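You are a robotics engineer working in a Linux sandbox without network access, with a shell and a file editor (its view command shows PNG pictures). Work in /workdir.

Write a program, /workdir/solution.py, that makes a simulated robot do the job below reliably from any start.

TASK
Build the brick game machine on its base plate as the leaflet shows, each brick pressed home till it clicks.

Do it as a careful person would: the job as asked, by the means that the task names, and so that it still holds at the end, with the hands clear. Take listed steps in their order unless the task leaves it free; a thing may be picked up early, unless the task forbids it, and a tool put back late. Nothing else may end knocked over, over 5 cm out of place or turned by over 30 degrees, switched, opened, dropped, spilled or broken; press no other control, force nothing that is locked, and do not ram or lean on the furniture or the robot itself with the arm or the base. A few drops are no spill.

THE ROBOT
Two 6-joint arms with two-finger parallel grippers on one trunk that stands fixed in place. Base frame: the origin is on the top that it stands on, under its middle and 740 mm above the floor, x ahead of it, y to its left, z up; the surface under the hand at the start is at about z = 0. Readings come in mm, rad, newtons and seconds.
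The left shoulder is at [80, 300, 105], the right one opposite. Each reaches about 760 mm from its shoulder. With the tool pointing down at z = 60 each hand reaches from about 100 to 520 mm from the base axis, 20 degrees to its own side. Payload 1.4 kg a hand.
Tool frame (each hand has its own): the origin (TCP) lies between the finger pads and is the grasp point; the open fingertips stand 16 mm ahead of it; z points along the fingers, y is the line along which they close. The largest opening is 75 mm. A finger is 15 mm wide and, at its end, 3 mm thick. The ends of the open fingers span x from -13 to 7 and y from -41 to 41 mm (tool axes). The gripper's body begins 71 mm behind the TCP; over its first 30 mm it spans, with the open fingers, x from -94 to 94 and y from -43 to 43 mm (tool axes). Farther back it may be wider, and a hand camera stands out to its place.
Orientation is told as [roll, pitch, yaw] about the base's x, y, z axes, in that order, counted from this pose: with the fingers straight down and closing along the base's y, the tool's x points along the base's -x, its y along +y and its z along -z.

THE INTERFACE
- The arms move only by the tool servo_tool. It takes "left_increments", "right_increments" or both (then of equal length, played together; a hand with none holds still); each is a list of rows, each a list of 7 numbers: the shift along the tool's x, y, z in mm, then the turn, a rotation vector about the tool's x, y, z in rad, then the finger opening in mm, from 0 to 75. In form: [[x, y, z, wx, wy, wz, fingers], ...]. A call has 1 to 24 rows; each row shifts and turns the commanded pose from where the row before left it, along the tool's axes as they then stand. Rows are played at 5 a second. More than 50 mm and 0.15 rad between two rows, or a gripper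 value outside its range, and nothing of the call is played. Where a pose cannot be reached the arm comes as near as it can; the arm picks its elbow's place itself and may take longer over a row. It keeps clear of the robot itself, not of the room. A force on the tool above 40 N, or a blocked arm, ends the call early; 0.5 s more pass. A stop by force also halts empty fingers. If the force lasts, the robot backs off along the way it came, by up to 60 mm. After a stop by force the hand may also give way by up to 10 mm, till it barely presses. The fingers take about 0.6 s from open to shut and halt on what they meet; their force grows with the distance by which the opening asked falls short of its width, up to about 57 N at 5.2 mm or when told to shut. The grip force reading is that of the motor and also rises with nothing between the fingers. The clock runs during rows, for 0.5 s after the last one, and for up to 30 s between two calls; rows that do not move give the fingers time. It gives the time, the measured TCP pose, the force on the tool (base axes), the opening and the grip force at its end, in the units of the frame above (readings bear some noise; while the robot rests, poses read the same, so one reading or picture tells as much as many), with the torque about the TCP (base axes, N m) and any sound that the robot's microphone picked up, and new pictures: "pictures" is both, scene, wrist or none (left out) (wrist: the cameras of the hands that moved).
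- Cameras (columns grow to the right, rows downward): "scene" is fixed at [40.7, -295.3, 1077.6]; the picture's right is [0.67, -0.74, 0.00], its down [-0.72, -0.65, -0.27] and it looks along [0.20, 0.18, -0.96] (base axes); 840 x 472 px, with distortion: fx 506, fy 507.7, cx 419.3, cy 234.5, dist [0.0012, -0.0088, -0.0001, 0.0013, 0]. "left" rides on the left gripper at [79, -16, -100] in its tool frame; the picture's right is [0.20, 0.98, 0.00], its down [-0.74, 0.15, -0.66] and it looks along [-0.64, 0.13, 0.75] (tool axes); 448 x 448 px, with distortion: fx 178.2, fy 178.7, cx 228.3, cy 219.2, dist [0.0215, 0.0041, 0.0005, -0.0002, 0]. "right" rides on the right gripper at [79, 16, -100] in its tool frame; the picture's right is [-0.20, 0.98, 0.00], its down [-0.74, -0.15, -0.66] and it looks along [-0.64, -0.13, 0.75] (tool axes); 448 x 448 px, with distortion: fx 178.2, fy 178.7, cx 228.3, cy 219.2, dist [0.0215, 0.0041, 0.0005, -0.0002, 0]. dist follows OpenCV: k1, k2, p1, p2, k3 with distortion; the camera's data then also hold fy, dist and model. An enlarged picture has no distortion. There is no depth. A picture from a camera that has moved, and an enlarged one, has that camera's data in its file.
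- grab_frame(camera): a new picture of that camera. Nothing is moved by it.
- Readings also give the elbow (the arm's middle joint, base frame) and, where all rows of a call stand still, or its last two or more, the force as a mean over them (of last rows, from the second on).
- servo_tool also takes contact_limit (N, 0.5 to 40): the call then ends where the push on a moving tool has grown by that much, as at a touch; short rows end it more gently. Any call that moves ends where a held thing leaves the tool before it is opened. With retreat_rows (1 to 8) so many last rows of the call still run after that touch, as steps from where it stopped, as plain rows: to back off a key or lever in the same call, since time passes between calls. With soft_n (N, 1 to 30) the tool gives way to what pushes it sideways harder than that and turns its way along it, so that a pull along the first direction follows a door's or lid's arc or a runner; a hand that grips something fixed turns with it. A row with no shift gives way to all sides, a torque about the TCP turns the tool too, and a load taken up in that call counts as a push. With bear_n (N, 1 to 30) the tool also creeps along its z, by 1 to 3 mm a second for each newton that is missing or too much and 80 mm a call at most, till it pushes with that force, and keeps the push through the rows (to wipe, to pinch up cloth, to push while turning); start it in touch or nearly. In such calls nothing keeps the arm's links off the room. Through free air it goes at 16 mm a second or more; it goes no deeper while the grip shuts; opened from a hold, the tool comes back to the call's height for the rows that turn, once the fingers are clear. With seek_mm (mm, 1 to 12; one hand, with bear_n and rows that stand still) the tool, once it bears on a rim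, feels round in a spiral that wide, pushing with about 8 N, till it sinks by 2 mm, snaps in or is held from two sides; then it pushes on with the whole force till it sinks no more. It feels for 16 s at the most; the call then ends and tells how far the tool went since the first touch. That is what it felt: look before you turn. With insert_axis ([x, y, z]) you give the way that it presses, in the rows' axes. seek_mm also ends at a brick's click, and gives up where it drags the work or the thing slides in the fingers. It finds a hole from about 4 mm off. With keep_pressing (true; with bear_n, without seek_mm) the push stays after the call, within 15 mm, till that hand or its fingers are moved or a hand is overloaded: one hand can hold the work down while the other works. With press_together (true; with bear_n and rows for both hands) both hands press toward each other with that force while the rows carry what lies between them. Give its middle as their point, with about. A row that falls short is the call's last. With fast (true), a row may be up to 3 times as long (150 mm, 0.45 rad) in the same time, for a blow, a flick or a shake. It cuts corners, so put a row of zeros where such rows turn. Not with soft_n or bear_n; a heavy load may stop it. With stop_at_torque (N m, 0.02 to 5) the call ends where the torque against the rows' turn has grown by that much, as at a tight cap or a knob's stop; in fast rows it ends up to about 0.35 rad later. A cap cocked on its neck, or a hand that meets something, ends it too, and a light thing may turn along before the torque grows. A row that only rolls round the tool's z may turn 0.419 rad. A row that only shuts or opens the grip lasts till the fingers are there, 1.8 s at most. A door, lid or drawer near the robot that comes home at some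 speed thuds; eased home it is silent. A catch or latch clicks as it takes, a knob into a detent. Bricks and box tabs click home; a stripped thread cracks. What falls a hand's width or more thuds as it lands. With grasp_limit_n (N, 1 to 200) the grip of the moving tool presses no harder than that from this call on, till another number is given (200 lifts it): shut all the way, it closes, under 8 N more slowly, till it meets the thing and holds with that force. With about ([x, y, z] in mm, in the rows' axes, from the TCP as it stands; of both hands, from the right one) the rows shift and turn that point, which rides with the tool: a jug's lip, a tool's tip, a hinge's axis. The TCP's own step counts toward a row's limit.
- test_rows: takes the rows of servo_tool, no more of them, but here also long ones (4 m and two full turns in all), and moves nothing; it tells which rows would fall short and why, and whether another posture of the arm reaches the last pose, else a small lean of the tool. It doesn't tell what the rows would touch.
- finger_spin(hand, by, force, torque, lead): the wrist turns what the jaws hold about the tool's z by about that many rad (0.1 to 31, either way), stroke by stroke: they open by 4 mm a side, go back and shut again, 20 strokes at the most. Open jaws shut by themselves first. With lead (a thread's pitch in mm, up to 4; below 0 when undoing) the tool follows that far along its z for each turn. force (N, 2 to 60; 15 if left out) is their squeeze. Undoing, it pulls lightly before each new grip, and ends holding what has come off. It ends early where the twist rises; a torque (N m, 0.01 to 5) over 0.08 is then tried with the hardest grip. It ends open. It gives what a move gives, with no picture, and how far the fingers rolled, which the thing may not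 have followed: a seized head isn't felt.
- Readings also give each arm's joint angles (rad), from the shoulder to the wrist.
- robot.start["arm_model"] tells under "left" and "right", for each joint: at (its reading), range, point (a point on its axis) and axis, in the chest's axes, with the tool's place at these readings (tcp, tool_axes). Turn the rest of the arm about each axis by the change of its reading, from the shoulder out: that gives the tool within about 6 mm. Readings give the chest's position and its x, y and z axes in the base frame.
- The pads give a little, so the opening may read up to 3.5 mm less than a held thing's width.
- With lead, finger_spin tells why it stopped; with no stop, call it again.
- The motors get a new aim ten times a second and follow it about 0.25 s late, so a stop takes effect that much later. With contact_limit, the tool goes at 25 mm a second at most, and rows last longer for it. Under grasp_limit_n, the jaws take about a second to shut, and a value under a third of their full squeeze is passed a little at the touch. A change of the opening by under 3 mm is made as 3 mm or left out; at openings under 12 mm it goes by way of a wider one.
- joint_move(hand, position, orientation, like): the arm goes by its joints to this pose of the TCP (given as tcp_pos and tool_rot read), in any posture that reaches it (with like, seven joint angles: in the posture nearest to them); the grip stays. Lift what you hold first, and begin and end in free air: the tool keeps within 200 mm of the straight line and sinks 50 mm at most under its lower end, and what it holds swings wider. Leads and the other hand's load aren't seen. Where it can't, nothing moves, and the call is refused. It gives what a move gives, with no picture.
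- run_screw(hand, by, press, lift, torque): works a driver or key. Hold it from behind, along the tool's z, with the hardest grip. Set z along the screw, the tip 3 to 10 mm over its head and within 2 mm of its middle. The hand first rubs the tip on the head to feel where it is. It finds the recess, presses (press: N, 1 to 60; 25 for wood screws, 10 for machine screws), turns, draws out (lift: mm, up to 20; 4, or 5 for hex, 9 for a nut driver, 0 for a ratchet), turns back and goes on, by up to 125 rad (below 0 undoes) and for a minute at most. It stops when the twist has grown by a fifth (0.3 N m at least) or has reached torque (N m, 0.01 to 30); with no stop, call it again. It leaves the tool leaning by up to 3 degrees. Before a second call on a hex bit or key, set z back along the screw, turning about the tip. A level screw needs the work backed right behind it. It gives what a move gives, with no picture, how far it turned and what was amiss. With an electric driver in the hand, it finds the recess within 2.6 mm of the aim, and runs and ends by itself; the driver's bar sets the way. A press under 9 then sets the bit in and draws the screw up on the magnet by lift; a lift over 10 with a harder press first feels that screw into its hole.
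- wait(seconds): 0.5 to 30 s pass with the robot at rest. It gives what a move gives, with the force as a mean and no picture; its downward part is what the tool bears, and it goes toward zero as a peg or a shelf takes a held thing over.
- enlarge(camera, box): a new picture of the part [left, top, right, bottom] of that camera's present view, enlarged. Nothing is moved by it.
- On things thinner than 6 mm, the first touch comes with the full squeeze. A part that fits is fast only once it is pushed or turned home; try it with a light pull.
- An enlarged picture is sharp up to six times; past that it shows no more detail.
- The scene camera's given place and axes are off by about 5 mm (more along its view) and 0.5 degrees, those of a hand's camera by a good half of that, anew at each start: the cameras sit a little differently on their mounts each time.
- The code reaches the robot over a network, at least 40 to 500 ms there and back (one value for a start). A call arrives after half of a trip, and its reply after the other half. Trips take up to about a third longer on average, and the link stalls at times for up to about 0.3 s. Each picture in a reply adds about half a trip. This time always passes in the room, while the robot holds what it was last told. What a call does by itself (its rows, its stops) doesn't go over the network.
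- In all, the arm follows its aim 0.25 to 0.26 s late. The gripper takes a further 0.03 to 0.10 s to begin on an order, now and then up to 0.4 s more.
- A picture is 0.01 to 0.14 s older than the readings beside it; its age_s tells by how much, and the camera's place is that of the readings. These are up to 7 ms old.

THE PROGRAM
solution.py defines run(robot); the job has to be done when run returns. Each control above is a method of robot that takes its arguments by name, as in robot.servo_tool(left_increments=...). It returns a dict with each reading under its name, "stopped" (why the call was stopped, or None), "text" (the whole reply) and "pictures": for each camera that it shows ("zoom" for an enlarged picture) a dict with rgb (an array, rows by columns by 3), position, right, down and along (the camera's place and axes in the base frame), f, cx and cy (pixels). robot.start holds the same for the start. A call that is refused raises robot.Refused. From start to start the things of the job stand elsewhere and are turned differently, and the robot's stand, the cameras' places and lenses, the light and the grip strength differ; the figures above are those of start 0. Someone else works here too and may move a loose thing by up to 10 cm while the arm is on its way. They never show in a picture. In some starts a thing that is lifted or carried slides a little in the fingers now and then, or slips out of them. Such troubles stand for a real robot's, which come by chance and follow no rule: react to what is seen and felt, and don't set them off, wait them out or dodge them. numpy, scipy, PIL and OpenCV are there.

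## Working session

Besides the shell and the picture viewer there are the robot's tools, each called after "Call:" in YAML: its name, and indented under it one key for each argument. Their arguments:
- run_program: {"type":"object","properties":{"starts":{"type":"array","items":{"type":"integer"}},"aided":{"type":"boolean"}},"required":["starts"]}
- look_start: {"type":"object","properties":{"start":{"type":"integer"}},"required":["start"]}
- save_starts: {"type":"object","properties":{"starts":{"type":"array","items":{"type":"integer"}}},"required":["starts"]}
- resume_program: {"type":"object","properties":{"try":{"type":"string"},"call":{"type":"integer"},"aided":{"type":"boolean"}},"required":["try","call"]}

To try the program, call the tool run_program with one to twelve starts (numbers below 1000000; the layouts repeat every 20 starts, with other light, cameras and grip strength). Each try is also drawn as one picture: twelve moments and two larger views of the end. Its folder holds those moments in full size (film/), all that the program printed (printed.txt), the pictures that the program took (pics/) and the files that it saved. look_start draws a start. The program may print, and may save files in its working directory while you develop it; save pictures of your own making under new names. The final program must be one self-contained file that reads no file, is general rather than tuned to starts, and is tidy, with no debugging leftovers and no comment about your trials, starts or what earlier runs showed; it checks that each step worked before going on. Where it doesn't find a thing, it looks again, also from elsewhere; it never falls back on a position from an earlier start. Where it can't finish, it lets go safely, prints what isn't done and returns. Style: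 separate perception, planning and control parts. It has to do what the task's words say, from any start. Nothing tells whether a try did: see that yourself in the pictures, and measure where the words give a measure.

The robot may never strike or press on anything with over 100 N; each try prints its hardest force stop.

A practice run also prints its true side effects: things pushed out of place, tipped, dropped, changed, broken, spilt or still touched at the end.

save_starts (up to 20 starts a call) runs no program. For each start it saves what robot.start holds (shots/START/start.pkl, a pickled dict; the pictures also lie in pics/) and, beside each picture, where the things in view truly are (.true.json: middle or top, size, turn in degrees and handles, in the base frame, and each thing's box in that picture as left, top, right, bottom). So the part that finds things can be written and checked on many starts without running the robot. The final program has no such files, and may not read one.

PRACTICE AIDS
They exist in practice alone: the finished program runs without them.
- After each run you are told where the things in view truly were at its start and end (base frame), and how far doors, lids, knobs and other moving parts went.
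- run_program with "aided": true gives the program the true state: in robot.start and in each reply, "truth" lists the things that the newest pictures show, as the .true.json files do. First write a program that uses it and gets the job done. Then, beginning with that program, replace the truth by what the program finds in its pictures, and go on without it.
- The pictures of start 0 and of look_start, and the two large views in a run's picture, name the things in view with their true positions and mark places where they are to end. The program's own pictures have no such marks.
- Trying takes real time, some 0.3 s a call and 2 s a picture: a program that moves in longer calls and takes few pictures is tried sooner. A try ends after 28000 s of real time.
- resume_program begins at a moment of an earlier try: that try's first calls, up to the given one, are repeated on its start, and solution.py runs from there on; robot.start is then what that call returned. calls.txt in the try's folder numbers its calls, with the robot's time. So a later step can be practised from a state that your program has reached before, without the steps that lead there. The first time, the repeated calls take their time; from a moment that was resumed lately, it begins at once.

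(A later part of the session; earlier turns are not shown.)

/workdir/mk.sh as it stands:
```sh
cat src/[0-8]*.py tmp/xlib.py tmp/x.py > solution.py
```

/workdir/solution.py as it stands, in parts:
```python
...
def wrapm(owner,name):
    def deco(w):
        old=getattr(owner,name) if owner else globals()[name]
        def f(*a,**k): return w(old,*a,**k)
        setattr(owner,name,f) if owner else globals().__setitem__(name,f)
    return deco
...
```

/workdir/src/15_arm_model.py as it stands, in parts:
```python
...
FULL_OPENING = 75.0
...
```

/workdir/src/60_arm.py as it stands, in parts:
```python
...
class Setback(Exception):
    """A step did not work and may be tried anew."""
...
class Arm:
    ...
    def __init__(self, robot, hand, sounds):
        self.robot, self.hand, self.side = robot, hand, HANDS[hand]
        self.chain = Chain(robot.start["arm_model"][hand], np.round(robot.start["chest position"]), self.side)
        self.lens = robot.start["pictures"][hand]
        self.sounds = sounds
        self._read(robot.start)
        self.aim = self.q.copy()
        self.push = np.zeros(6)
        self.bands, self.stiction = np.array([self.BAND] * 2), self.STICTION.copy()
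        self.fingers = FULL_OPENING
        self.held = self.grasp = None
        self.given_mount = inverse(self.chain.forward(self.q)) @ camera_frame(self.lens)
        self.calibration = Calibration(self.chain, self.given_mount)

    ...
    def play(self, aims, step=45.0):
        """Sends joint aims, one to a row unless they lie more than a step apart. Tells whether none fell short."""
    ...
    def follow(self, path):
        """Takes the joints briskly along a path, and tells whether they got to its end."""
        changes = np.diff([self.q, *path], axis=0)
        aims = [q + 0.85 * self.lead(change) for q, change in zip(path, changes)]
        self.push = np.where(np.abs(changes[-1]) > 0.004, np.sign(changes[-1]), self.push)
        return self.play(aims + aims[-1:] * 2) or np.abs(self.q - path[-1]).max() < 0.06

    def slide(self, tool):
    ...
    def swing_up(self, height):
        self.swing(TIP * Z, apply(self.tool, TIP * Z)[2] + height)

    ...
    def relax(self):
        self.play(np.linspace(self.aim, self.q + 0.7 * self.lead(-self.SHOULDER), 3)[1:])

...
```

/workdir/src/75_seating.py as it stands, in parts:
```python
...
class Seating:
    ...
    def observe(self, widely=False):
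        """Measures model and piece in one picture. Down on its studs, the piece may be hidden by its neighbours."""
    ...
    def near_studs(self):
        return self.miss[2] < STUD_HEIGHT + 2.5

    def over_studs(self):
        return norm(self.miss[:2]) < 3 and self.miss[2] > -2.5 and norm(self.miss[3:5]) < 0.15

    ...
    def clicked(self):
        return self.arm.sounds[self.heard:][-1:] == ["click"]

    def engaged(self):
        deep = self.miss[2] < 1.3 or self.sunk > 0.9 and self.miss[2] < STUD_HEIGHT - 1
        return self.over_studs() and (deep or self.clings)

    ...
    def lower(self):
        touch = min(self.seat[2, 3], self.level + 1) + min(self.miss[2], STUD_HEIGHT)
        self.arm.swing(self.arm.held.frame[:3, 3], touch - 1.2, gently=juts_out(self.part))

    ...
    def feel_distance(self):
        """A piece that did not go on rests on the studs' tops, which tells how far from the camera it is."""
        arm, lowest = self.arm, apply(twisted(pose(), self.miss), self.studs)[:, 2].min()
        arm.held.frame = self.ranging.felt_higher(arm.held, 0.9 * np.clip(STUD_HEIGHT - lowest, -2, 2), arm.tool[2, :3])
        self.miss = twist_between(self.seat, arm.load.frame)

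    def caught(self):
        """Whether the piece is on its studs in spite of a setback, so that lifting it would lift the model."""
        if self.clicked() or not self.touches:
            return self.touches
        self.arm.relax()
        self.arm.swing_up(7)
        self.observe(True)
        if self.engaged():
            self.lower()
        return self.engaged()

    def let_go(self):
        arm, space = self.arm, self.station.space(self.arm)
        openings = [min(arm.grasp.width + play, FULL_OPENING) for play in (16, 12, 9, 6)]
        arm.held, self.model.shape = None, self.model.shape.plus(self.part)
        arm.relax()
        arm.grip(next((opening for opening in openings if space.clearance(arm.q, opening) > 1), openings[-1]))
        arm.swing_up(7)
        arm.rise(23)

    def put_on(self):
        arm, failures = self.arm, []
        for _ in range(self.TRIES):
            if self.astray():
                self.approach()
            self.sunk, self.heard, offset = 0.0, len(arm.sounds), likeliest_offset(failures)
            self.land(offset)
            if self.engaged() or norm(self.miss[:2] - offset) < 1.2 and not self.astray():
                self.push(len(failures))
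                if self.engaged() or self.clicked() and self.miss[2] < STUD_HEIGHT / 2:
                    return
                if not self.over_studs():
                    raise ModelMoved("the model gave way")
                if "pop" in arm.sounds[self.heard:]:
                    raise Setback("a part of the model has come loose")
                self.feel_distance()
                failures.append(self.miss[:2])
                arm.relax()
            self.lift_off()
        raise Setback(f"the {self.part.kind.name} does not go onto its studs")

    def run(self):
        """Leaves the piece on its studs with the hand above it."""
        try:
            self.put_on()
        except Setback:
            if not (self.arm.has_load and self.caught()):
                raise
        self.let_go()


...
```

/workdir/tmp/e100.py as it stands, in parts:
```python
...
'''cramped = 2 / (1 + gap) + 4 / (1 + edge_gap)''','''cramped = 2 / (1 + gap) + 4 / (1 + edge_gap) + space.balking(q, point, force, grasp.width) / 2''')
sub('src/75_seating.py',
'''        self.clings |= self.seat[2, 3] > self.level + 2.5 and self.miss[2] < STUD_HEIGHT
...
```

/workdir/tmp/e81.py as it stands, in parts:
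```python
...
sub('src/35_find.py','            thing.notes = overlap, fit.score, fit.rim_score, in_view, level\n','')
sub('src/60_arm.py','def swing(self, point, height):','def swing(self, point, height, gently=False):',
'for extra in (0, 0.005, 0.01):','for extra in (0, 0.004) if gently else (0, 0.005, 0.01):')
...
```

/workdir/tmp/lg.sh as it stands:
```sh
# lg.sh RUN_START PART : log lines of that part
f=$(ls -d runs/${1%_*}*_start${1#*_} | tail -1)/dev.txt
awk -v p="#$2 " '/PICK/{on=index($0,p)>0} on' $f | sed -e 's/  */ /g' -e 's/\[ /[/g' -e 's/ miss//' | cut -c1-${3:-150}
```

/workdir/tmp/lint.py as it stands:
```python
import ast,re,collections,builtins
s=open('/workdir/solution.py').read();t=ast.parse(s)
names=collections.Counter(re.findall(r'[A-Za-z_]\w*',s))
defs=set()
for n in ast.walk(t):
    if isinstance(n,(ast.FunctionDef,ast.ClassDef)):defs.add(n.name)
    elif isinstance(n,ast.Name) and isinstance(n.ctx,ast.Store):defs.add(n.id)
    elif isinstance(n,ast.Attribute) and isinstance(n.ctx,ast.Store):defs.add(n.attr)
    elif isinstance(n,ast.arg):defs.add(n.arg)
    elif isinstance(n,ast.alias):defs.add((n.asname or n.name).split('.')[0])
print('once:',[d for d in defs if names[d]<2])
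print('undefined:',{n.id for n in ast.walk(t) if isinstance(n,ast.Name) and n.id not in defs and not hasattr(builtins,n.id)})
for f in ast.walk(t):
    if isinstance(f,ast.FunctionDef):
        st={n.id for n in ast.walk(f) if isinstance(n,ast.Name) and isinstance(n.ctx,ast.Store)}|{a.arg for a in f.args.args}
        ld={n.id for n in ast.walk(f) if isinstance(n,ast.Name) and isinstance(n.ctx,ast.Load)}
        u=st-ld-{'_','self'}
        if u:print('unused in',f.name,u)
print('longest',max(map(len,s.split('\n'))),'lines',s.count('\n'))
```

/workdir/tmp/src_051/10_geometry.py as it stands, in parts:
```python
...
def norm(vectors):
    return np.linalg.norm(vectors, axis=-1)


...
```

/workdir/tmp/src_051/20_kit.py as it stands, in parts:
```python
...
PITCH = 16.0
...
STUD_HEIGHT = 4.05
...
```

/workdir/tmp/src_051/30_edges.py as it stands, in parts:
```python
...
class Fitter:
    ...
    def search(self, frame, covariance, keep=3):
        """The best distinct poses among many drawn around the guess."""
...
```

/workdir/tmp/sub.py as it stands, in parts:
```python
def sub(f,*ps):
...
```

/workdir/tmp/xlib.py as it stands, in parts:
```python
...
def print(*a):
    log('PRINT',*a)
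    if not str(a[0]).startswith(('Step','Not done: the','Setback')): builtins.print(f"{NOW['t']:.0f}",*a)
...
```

```bash
cd /workdir && cat > tmp/e101.py <<'EOF'
import sys; sys.path.insert(0,'tmp')
from sub import sub
sub('src/75_seating.py',
'''        return self.miss[2] < STUD_HEIGHT + 2.5
''','''        return norm(self.miss[:2]) < PITCH / 2 and abs(self.miss[2]) < STUD_HEIGHT + 2.5
''',
'''        return self.over_studs() and (deep or self.clings)''','''        return self.clings or self.over_studs() and deep''',
'''                self.feel_distance()
''','''                if self.sunk < 0.4:
                    self.feel_distance()
''',
('''    def caught(self):''','''    def let_go(self):'''),
'''    def comes_free(self):
        """Lifts the piece a little at a time, and tells whether it is seen to leave the model behind."""
        with contextlib.suppress(ModelMoved):
            for _ in range(3):
                if self.clings:
                    break
                self.arm.swing_up(6)
                self.observe(True)
                if not self.near_studs():
                    return True
        return False

    def caught(self):
        """Whether the piece is on its studs in spite of a setback, so that it would carry the model off."""
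        if self.clicked() or not self.touches:
            return self.touches
        self.arm.relax()
        if self.comes_free():
            return False
        self.lower()
        return True

''')
sub('src/60_arm.py',
'''        self.fingers = FULL_OPENING
        self.held''','''        self.fingers = FULL_OPENING
        self.pace = 45.0  # mm to a row on long ways
        self.held''',
'''        """Takes the joints briskly along a path, and tells whether they got to its end."""''',
'''        """Takes the joints along a path, and tells whether they got to its end. A knock slows the arm for good."""''',
'''        return self.play(aims + aims[-1:] * 2) or np.abs(self.q - path[-1]).max() < 0.06
''','''        try:
            return self.play(aims + aims[-1:] * 2, self.pace) or np.abs(self.q - path[-1]).max() < 0.06
        except Setback:
            if "left the tool" not in self.reply["stopped"]:
                self.pace = 15.0
            raise
''')
EOF
python3 tmp/e101.py; for d in runs/067_*; do [ $d = runs/067_start1211 ] && continue; echo "== $d"; awk '/PICK/{match($0,/#[0-9]+/);p=substr($0,RSTART,RLENGTH)} /Setback|pop|thud|SHORT|not in its place|search_table|LOSTSOUND/{print p,$0}' $d/dev.txt | sed -e 's/PRINT //; s/Setback: //; s/ c[0-9]* v[0-9]*//' | cut -c1-110; done; grep -h "model is not where\|gave way" runs/0[4-6]*/printed.txt runs/0[4-6]*/dev.txt | wc -l
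```

```text
== runs/067_start1100
#5 [540] the purple 1x2 brick does not lie as it was seen before
#5 [566] the purple 1x2 brick does not lie as it was seen before
#5 [688] the purple 1x2 brick does not lie as it was seen before
== runs/067_start1102
#12 [1031] HEARD pop | ['nudge', '<lambda>']
#12 [1045] a part of the model has come loose
== runs/067_start1111
#12 [1275] HEARD pop | ['push', 'press']
== runs/067_start1115
#10 [918] the teal sloped brick does not lie as it was seen before
== runs/067_start1119
== runs/067_start1200
== runs/067_start1202
#12 [919] HEARD pop | ['let_go', 'relax']
== runs/067_start1213
#12 [1300] HEARD pop | ['nudge', '<lambda>']
== runs/067_start1214
#1 [259] the purple 2x4 brick does not lie as it was seen before
#12 [1473] HEARD pop | ['put_on', 'relax']
#12 [1519] HEARD pop | ['lower', 'swing']
#12 [1532] a part of the model has come loose
== runs/067_start1215
#1 [235] the purple 2x4 brick does not lie as it was seen before
== runs/067_start1216
#13 [1465] HEARD pop | ['nudge', '<lambda>']
12
```

```bash
cd /workdir && for r in "067_1102 12" "067_1213 12" "067_1216 13" "067_1202 12" "067_1214 12"; do echo "== $r"; sh tmp/lg.sh $r 110 | grep -v found | grep -m1 -B4 -A2 "HEARD pop" | sed -e 's/^\[[0-9]* c[0-9]* v[0-9]*\]//; s/ W .*//'; done
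```

```text
== 067_1102 12
 grasp err [-0.26 0.02 -0.56 -0.71 -0.01 -0.09] pulses 5 s0.61
 held 24.1 0.70 [-0.1 0.12 -0.72 -0.12 0.09 -0.92]
 appro 0 [0.88 1.13 28.38 1.3 -0.81 0.88] 0.75 0.73 F [-4.8 -4.1 -4.6]
 land 0 [0.11 -1.54 8.38 0.35 0.27 0.11] 0.73 0.65 F [-1.7 -1. 1.4]
 HEARD pop | ['nudge', '<lambda>']
 land 0 [-1.22 1.15 6.21 -0.2 -0.54 -0.46] 0.74 0.67 F [-0.8 -0.3 -0.9]
 land 0 [-0.03 -0.21 6.44 -0.47 -0.85 -0.79] 0.74 0.67 F [0.3 -0.1 -0.1]
== 067_1213 12
 grasp err [1.71 0.35 3.12 0.16 0.69 -0.22] pulses 4 s0.52
 held 24.3 0.56 [0.29 -4.99 -0.38 -0.69 0.57 -0.25]
 appro 0 [-2.52 2.6 30.3 0.17 -0.16 -0.88] 0.75 0.78 F [-7.9 5. -5.6]
 land 0 [-0.07 -1.03 8. 0.92 -0.15 -0.06] 0.69 0.72 F [-3.5 2.8 -0.3]
 HEARD pop | ['nudge', '<lambda>']
 land 0 [0.27 1.35 5.34 0.75 0.28 -0.03] 0.74 0.61 F [4.3 -2.9 1.8]
 land 0 [0.24 0.29 6.41 0.14 0.34 -0.11] 0.71 0.60 F [-1. 1.8 -2.2]
== 067_1216 13
 grasp err [0.35 0.4 -0.45 0.19 0.28 -0.14] pulses 1 s0.65
 held 14.1 0.62 [0.4 -0.15 -0.04 -0.06 -0.73 0. ]
 appro 24.0 [-2.48 -1.55 32.29 -0.72 0.52 -0.27] 0.64 0.77 F [-3.6 6.5 -4.1]
 land 0 [-0.27 -1.93 7.14 0.4 0.66 -0.27] 0.57 0.68 F [-2.1 4.6 -0.2]
 HEARD pop | ['nudge', '<lambda>']
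 land 0 [-2.16 2.93 7.42 -0.1 0.35 -1.63] 0.56 0.66 F [-0.5 0.5 -1.1]
 land 0 [0.09 0.04 7.35 -0.64 -0.41 -2.18] 0.54 0.64 F [1.7 -1.7 0.9]
== 067_1202 12
 push 5.0 [-0.08 0.22 2.99 0.45 -0.44 -0.57] 0.74 0.67 F [2.2 2.3 3.7]
 push 7.0 [-0.03 0.3 1.08 0.94 -0.39 -0.49] 0.71 0.67 F [3.3 1.7 6.2]
 push 9.0 [0.02 0.32 0.4 0.51 -0.36 -0.31] 0.69 0.69 F [-0.2 0.3 7. ]
 push 11.0 [0.04 0.33 0.34 0.04 -0.42 -0.3 ] 0.68 0.67 F [-1.5 0.1 9.2]
 HEARD pop | ['let_go', 'relax']
 SEATED white 1x2 plate
 HEARD click | ['press_with_fingertips', 'press']
== 067_1214 12
 land 0 [0.09 -0.08 7.66 -0.86 0.07 0.39] 0.69 0.62 F [0.4 -1.3 -0.4]
 land 0 [0.62 0.64 4.61 -0.15 0.48 0.56] 0.71 0.61 F [-1. -1.2 0.5]
 push 3.5 [0.11 0.94 4.04 -0.04 0.58 0.78] 0.68 0.60 F [3.3 -0.1 2.2]
 push 5.0 [0.15 0.96 3.9 -0.02 0.61 0.75] 0.69 0.60 F [3. -1.6 2.7]
 HEARD pop | ['put_on', 'relax']
 offset [0. -0.15] after [0.18 1.16]
 land 0 [0.22 1.29 9.68 -1.13 0.19 0.08] 0.71 0.61 F [4.3 0.8 0.3]
```

```bash
cd /workdir && for d in runs/04[0168]_* runs/067_*; do awk '/PICK/{match($0,/#[0-9]+ [a-z]+/);p=substr($0,RSTART,RLENGTH)} /HEARD.*pop/{sub(/.*\| /,"");print p,$0}' $d/dev.txt; done | sort | uniq -c | sort -rn | head -20; ls -d runs/04[0168]_* runs/067_* | wc -l; python3 - <<'EOF'
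import re,glob,numpy as np
rx=re.compile(r'\]\s+(\w+) ([\d.]+) miss \[([^\]]*)\]')
rows=[]
for f in sorted(glob.glob('/workdir/runs/04[0168]_*/dev.txt')+glob.glob('/workdir/runs/067_*/dev.txt')):
    prev=None;pop=False;name=''
    for l in open(f):
        m=re.search(r'PICK #(\d+) (\w+)',l)
        if m: name=m[2];prev=None
        if 'HEARD' in l and 'pop' in l and 'nudge' in l: pop=True
        m=rx.search(l)
        if m and name in('white','red'):
            c=int(re.search(r' c(\d+) ',l)[1]);cur=(m[1],np.array(m[3].split(),float),c)
            if prev and prev[0]=='land' and cur[0]=='land' and c-prev[2]==2: rows.append((prev[1][2],cur[1][2],np.hypot(*prev[1][:2]),pop))
            prev=cur;pop=False
R=np.array(rows,float);print(len(R))
for lo,hi in((0,5),(5,6),(6,7),(7,8),(8,9),(9,10),(10,20)):
    s=(R[:,0]>=lo)&(R[:,0]<hi);print(lo,hi,s.sum(),int(R[s,3].sum()),'touch after',(R[s,1]<4.6).sum())
print(R[R[:,3]>0].round(1))
EOF
```

```text
     10 #12 white ['push', 'press']
      7 #12 white ['nudge', '<lambda>']
      7 #12 white ['lower', 'swing']
      3 #12 white ['press_with_fingertips', 'press']
      2 #17 purple ['_go', 'follow']
      2 #13 red ['nudge', '<lambda>']
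      1 #7 purple ['press_with_fingertips', 'swing']
      1 #7 purple ['press_with_fingertips', 'press']
      1 #7 purple ['pick_up', 'grip']
      1 #6 purple ['pick_up', 'grip']
      1 #6 purple ['nudge', '<lambda>']
      1 #6 purple ['lower', 'swing']
      1 #6 purple ['let_go', 'grip']
      1 #4 black ['push', 'press']
      1 #17 purple ['lower', 'swing']
      1 #15 purple ['push', 'press']
      1 #12 white ['put_on', 'relax']
      1 #12 white ['push', 'ease']
      1 #12 white ['press_with_fingertips', 'swing']
      1 #12 white ['press_with_fingertips', 'relax']
60
662
0 5 23 0 touch after 5
5 6 53 0 touch after 3
6 7 172 0 touch after 18
7 8 215 4 touch after 30
8 9 131 3 touch after 13
9 10 42 0 touch after 0
10 20 26 2 touch after 2
[[ 7.6  5.6  1.6  1. ]
 [11.5  4.2  2.8  1. ]
 [ 7.1  6.5  2.2  1. ]
 [ 8.8  3.9  3.8  1. ]
 [12.6  8.3  3.4  1. ]
 [ 8.4  6.2  1.5  1. ]
 [ 7.2  5.3  2.8  1. ]
 [ 8.   5.3  1.   1. ]
 [ 7.1  7.4  1.9  1. ]]
```

```bash
cd /workdir && cat > tmp/x.py <<'EOF'
LIMIT=2100;RESUME=('067_start1211',1246);DEVLOOK=False
@wrapm(Seating,'push')
def _(o,s,*a):
    o(s,*a);s.sunk=min(s.sunk,.3)
EOF
sh mk.sh; sed -n 1245,1248p runs/067_start1211/calls.txt | cut -c1-150
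```

```text
1245 1501.7 s servo_tool
1246 1502.9 s servo_tool
1247 1509.1 s servo_tool
1248 1509.9 s joint_move
```

Call:
resume_program:
  try: "067_start1211"
  call: 1246

```text
start 1211: the program ran to its end; ended at 1653 s after 127 calls; force stops 0; side effects: none; picture: runs/068_start1211/film.png
truly, at the start (base frame, mm): grey base plate middle [330.0, -62.0, 14.0], turned 86.0 degrees; purple two-by-four brick middle [445.0, 290.0, 20.0], turned -124.0 degrees; purple two-by-four brick middle [371.0, 275.0, 21.0], turned 90.0 degrees; black two-by-two brick middle [399.0, 34.0, 21.0], turned -59.0 degrees; purple two-by-four brick middle [520.0, 167.0, 21.0], turned 84.0 degrees; purple one-by-two brick middle [288.0, -460.0, 21.0], turned 150.0 degrees; purple one-by-two brick middle [199.0, -23.0, 8.0], turned -92.0 degrees; purple two-by-four brick middle [481.0, 71.0, 21.0], turned -3.0 degrees; purple two-by-four brick middle [427.0, 190.0, 21.0], turned -37.0 degrees; purple one-by-four brick middle [96.0, -459.0, 12.0], turned 2.0 degrees; teal two-by-four sloped brick middle [313.0, -387.0, 21.0], turned -174.0 degrees; black two-by-four building plate middle [335.0, -201.0, 14.0], turned 65.0 degrees; red round brick middle [187.0, -228.0, 12.0], turned -60.0 degrees; white one-by-two building plate middle [218.0, 132.0, 12.0], turned 170.0 degrees; teal two-by-four brick middle [488.0, -348.0, 21.0], turned 131.0 degrees; purple one-by-four brick middle [230.0, 214.0, 21.0], turned 118.0 degrees
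truly, at the end (base frame, mm): grey base plate middle [333.0, -63.0, 14.0], turned 84.0 degrees; purple two-by-four brick middle [335.0, -47.0, 66.0], turned 174.0 degrees; purple two-by-four brick middle [317.0, -61.0, 27.0], turned 84.0 degrees; purple two-by-four brick middle [331.0, -79.0, 66.0], turned -6.0 degrees; purple two-by-four brick middle [349.0, -65.0, 46.0], turned -96.0 degrees; purple two-by-four brick middle [349.0, -65.0, 27.0], turned -96.0 degrees; purple one-by-four brick middle [357.0, -65.0, 85.0], turned 84.0 degrees; teal two-by-four sloped brick middle [333.0, -63.0, 85.0], turned 174.0 degrees; black two-by-four building plate middle [301.0, -60.0, 78.0], turned 84.0 degrees; red round brick middle [296.0, -35.0, 91.0], turned -116.0 degrees; white one-by-two building plate middle [291.0, -75.0, 85.0], turned -96.0 degrees; teal two-by-four brick middle [349.0, -65.0, 104.0], turned -96.0 degrees; purple one-by-four brick middle [357.0, -65.0, 123.0], turned 84.0 degrees; yellow two-by-four brick middle [333.0, -63.0, 123.0], turned -96.0 degrees; purple two-by-four building plate middle [349.0, -65.0, 136.0], turned 84.0 degrees; beige project board middle [375.0, -115.0, 5.0], turned -90.0 degrees
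built 17 t 1652 cpu 13
```

```bash
cd /workdir; sh tmp/lg.sh 068_1211 17 140 | grep -v found | sed -e 's/^\[[0-9]* c[0-9]* v[0-9]*\]//; s/ [01]\.[0-9]* [01]\.[0-9]* F / F/' | tail -42; cat > tmp/x.py <<'EOF'
LIMIT=2100;RESUME=('067_start1211',1246);DEVLOOK=False
N=[0]
@wrapm(Seating,'push')
def _(o,s,*a):
    N[0]+=1
    if N[0]==1: raise Setback('test: before the push')
    o(s,*a);s.sunk=min(s.sunk,.3);s.feel_distance();raise Setback('test: after the push')
EOF
sh mk.sh
```

```text
[0 c1246 v-1] PICK #17 purple 2x4 plate [309. 290. 13.] y138 t12 s0.80 left own 111 cost 13.6 facing 3 pitch -0.60 studs False skew 0.00 Non
 grasp err [1.52 1.39 2.95 -1.1 0.7 0.07] pulses 2 s0.81
 held 62.5 0.80 [0. -0.34 3.57 -0.92 0.73 -0.19]
 appro 0 [-2.88 6.31 29.66 1.36 0.13 -0.11] F[-6.1 9.8 -7. ] W [335.8 -72.7 129.8] [0.1 0.2] d0.0
 land 0 [-0.63 -2.16 9.22 -0.41 0.12 0.03] F[-1.4 2.8 0.7] W [333.6 -72.9 129.2] [-0.1 0. ] d-0.0
 land 0 [-0.41 0.2 3.99 0.33 0.09 -0.28] F[1.4 -3.4 1.3] W [334. -72.7 130.4] [0.1 0.1] d-0.2
 land 0 [-0.13 0.04 5.29 0.21 0.13 -0.2 ] F[1.3 -4.8 2.2] W [334. -72.7 130.5] [0. 0.1] d-0.0
 land 0 [-0.12 0.04 5.29 0.23 0.11 -0.18] F[-3.3 6.1 -2.6] W [334. -72.7 129.8] [-0. 0.] d-0.0
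 push 3.5 [0.02 -0.17 3.25 0.35 -0.04 0.14] F[0.6 -3.4 4.1] W [333.8 -73. 129.6] [-0. -0.] d-0.1
 push 17.0 [0.04 -0.18 3.02 0.36 -0.09 0.12] F[0.7 -2.2 16.5] W [331.9 -72.8 127. ] [-0.4 -0.5] d-0.1
 push 22.0 [0.02 -0.14 2.92 0.39 -0.14 0.17] F[-0.8 1.4 20.1] W [330.7 -71.7 125.2] [-0.8 -0.8] d-0.1
 push 27.0 [0.01 -0.13 2.91 0.4 -0.16 0.16] F[0.6 -0.5 24.9] W [330.1 -70.6 119.6] [-1.5 -1.4] d-0.1
 push 32.0 [0.03 -0.13 2.84 0.39 -0.14 0.15] F[0.1 -0.3 29.1] W [329.9 -70.5 117.6] [-1.7 -1.6] d0.0
 push 34.0 [-0. -0.09 2.83 0.36 -0.14 0.17] F[-3.7 4.4 29.9] W [330.4 -70.1 116.8] [-1.8 -1.7] d-0.1
 offset [0. 0.] after [-0.37 2.82]
 obser 0 [-0.4 2.76 4. 0.42 0.23 0.03] F[2.7 -4.9 0.1] W [333.9 -73.3 130.8] [-0.1 0.1] d2.5
 land 0 [-0.4 2.76 4. 0.42 0.23 0.03] F[2.7 -4.9 0.1] W [333.9 -73.3 130.8] [-0.1 0.1] d2.5
 land 0 [-0.41 2.81 4.11 0.59 0.27 0.09] F[0.4 -3. 1. ] W [335. -72.4 131.2] [-0.5 0.6] d2.7
 land 0 [-0.38 2.81 4.17 0.11 0.32 0.04] F[3.6 -7.3 4.5] W [337. -71.9 131.1] [-0.9 0.7] d2.8
 land 0 [-0.38 2.79 4.17 -0.07 0.32 0.08] F[1.1 -3.6 2.3] W [338.4 -72.1 131.7] [-1. 1.] d2.7
 land 0 [-0.37 2.8 4.18 -0.08 0.33 0.03] F[2.2 -3.8 2.1] W [339.6 -71.2 132.1] [-1.4 1.4] d2.7
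 land 0 [-0.38 2.78 4.16 -0.07 0.29 0.04] F[0.5 -2.4 0.8] W [342.7 -71.5 133.7] [-1.4 2.3] d2.7
 land 0 [-0.37 2.72 4.37 -2.09 -0.14 0.03] F[1.6 -1.7 2. ] W [342.1 -71.8 130.9] [-1.3 0.1] d2.7
 push 3.5 [-0.38 2.78 4.45 -2.16 -0.21 0.02] F[-0.3 0.1 2.6] W [342. -71.8 130.6] [-1.2 0. ] d2.8
 push 17.0 [-0.42 2.82 4.39 -2.07 -0.87 0.16] F[-0.7 2.8 15.2] W [340.5 -70.1 127.2] [-1.1 -0.6] d2.7
 push 22.0 [-0.42 2.85 4.41 -2.02 -1. 0.15] F[-1.7 2.6 19.3] W [339.6 -68.7 124.9] [-1.5 -1. ] d2.8
 push 27.0 [-0.57 2.72 3.54 -1.94 -1.92 0.13] F[0.8 -2. 25.9] W [339.4 -66.8 120.6] [-1.3 -1.4] d2.7
 push 32.0 [-0.56 2.64 2.48 -1.85 -2.03 0.19] F[-1.6 3. 28.4] W [339.3 -66.6 117.5] [-1.7 -1.7] d2.7
 push 34.0 [-0.53 2.68 2.5 -1.83 -1.99 0.23] F[-2.9 6.5 29.7] W [339.3 -66.6 116.9] [-1.7 -1.7] d2.8
 SEATED purple 2x4 plate
 tip 4.0 F [-2.9 5.1 1.6] [-1.2 17.1 130.9]
 tip 9.0 F [-1.1 1.6 9.1] [-0.6 17.4 128.8]
 tip 14.0 F [-4.1 8.2 11.8] [-0.6 17. 127.2]
 tip 19.0 F [-1.5 3.5 19.1] [-0.2 16.5 126.4]
 HEARD click | ['press_with_fingertips', 'press']
 tip 24.0 F [-0.9 2. 22.9] [-1.4 16.6 122.5]
 tip 29.0 F [-3.1 6.1 25.6] [-1.7 16.2 116.7]
 FINGERTIP purple 2x4 plate [0. 16. 132.] True
 PRINT Step 11: the purple 2x4 plate is on
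 inspect_model
```

Call:
resume_program:
  try: "067_start1211"
  call: 1246

```text
start 1211: the program ran to its end; ended at 1644 s after 121 calls; force stops 0; side effects: none; picture: runs/069_start1211/film.png
truly, at the start (base frame, mm): grey base plate middle [330.0, -62.0, 14.0], turned 86.0 degrees; purple two-by-four brick middle [445.0, 290.0, 20.0], turned -124.0 degrees; purple two-by-four brick middle [371.0, 275.0, 21.0], turned 90.0 degrees; black two-by-two brick middle [399.0, 34.0, 21.0], turned -59.0 degrees; purple two-by-four brick middle [520.0, 167.0, 21.0], turned 84.0 degrees; purple one-by-two brick middle [288.0, -460.0, 21.0], turned 150.0 degrees; purple one-by-two brick middle [199.0, -23.0, 8.0], turned -92.0 degrees; purple two-by-four brick middle [481.0, 71.0, 21.0], turned -3.0 degrees; purple two-by-four brick middle [427.0, 190.0, 21.0], turned -37.0 degrees; purple one-by-four brick middle [96.0, -459.0, 12.0], turned 2.0 degrees; teal two-by-four sloped brick middle [313.0, -387.0, 21.0], turned -174.0 degrees; black two-by-four building plate middle [335.0, -201.0, 14.0], turned 65.0 degrees; red round brick middle [187.0, -228.0, 12.0], turned -60.0 degrees; white one-by-two building plate middle [218.0, 132.0, 12.0], turned 170.0 degrees; teal two-by-four brick middle [488.0, -348.0, 21.0], turned 131.0 degrees; purple one-by-four brick middle [230.0, 214.0, 21.0], turned 118.0 degrees
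truly, at the end (base frame, mm): grey base plate middle [325.0, -67.0, 14.0], turned 85.0 degrees; purple two-by-four brick middle [323.0, -83.0, 66.0], turned -5.0 degrees; purple one-by-two brick middle [307.0, -89.0, 46.0], turned -5.0 degrees; purple two-by-four brick middle [341.0, -69.0, 46.0], turned -96.0 degrees; purple two-by-four brick middle [341.0, -69.0, 27.0], turned -96.0 degrees; purple one-by-four brick middle [349.0, -69.0, 85.0], turned 85.0 degrees; teal two-by-four sloped brick middle [325.0, -67.0, 85.0], turned 174.0 degrees; black two-by-four building plate middle [293.0, -64.0, 78.0], turned 84.0 degrees; red round brick middle [287.0, -39.0, 91.0], turned -115.0 degrees; white one-by-two building plate middle [283.0, -79.0, 85.0], turned -96.0 degrees; teal two-by-four brick middle [341.0, -69.0, 104.0], turned -95.0 degrees; purple one-by-four brick middle [349.0, -69.0, 123.0], turned 85.0 degrees; yellow two-by-four brick middle [325.0, -67.0, 123.0], turned -95.0 degrees; purple two-by-four building plate middle [341.0, -69.0, 136.0], turned -95.0 degrees; beige project board middle [375.0, -115.0, 5.0], turned -90.0 degrees
built 17 t 1644 cpu 11
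```

```bash
cd /workdir; sh tmp/lg.sh 069_1211 17 140 | grep -v "found\|land 0\|tip \|grasp err\|held" | sed -e 's/^\[[0-9]* c[0-9]* v[0-9]*\]//; s/ [01]\.[0-9]* [01]\.[0-9]* F .* W/ W/' | tail -22
```

```text
[0 c1246 v-1] PICK #17 purple 2x4 plate [309. 290. 13.] y138 t12 s0.80 left own 111 cost 13.6 facing 3 pitch -0.60 studs False skew 0.00 Non
 appro 0 [-2.64 7.51 29.31 1.3 0.27 -0.07] W [335.6 -72.6 129.6] [0. 0.2] d0.0
 comes 0 [0.67 0.27 11.11 -0.56 1.02 0.14] W [333.5 -73.4 130.1] [0. 0.1] d-0.0
 PRINT Setback: test: before the push
 SHORT ["left hand out of reach, approached as far as the arm can: row 4 (row 4: the arm would meet the robot's body; short 
 SHORT ["left hand out of reach, approached as far as the arm can: row 3 (row 3: the arm would meet the robot's body; short 
 PICK #17 purple 2x4 plate [154. 23. 6.] y89 t0 s0.97 right own 33 cost 3.9 facing 1 pitch -0.15 studs False skew 0.00 None
 appro 0 [-3.8 -1.73 28.78 0.19 0.54 0.71] W [334. -74.1 129.8] [-0.2 -0.2] d0.0
 push 3.5 [-0.02 0.06 3.42 0.22 0.02 0.08] W [332.5 -74. 129.9] [-0.2 -0.4] d-0.1
 push 17.0 [0.01 0.04 2.98 0.19 -0.04 0.03] W [331.7 -74.1 127.9] [-0.1 -0.7] d-0.0
 HEARD click | ['push', 'press']
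 push 22.0 [0.03 0.19 -0.08 -0.17 0.19 0.12] W [331.3 -74.4 127.3] [-0. -0.9] d-0.2
 push 27.0 [0.05 0.2 -0.1 -0.17 0.12 0.06] W [329.8 -74.6 124.5] [0.3 -1.3] d-0.2
 SEATED purple 2x4 plate
 PRINT Step 11: the purple 2x4 plate is on
 inspect_model
```

```bash
cd /workdir && echo "LIMIT=3600;RESUME=None;DEVLOOK=False" > tmp/x.py && cat src/[0-8]*.py > solution.py && python3 tmp/lint.py && sh mk.sh
```

```text
once: []
undefined: {'trouble'}
longest 131 lines 2784
```

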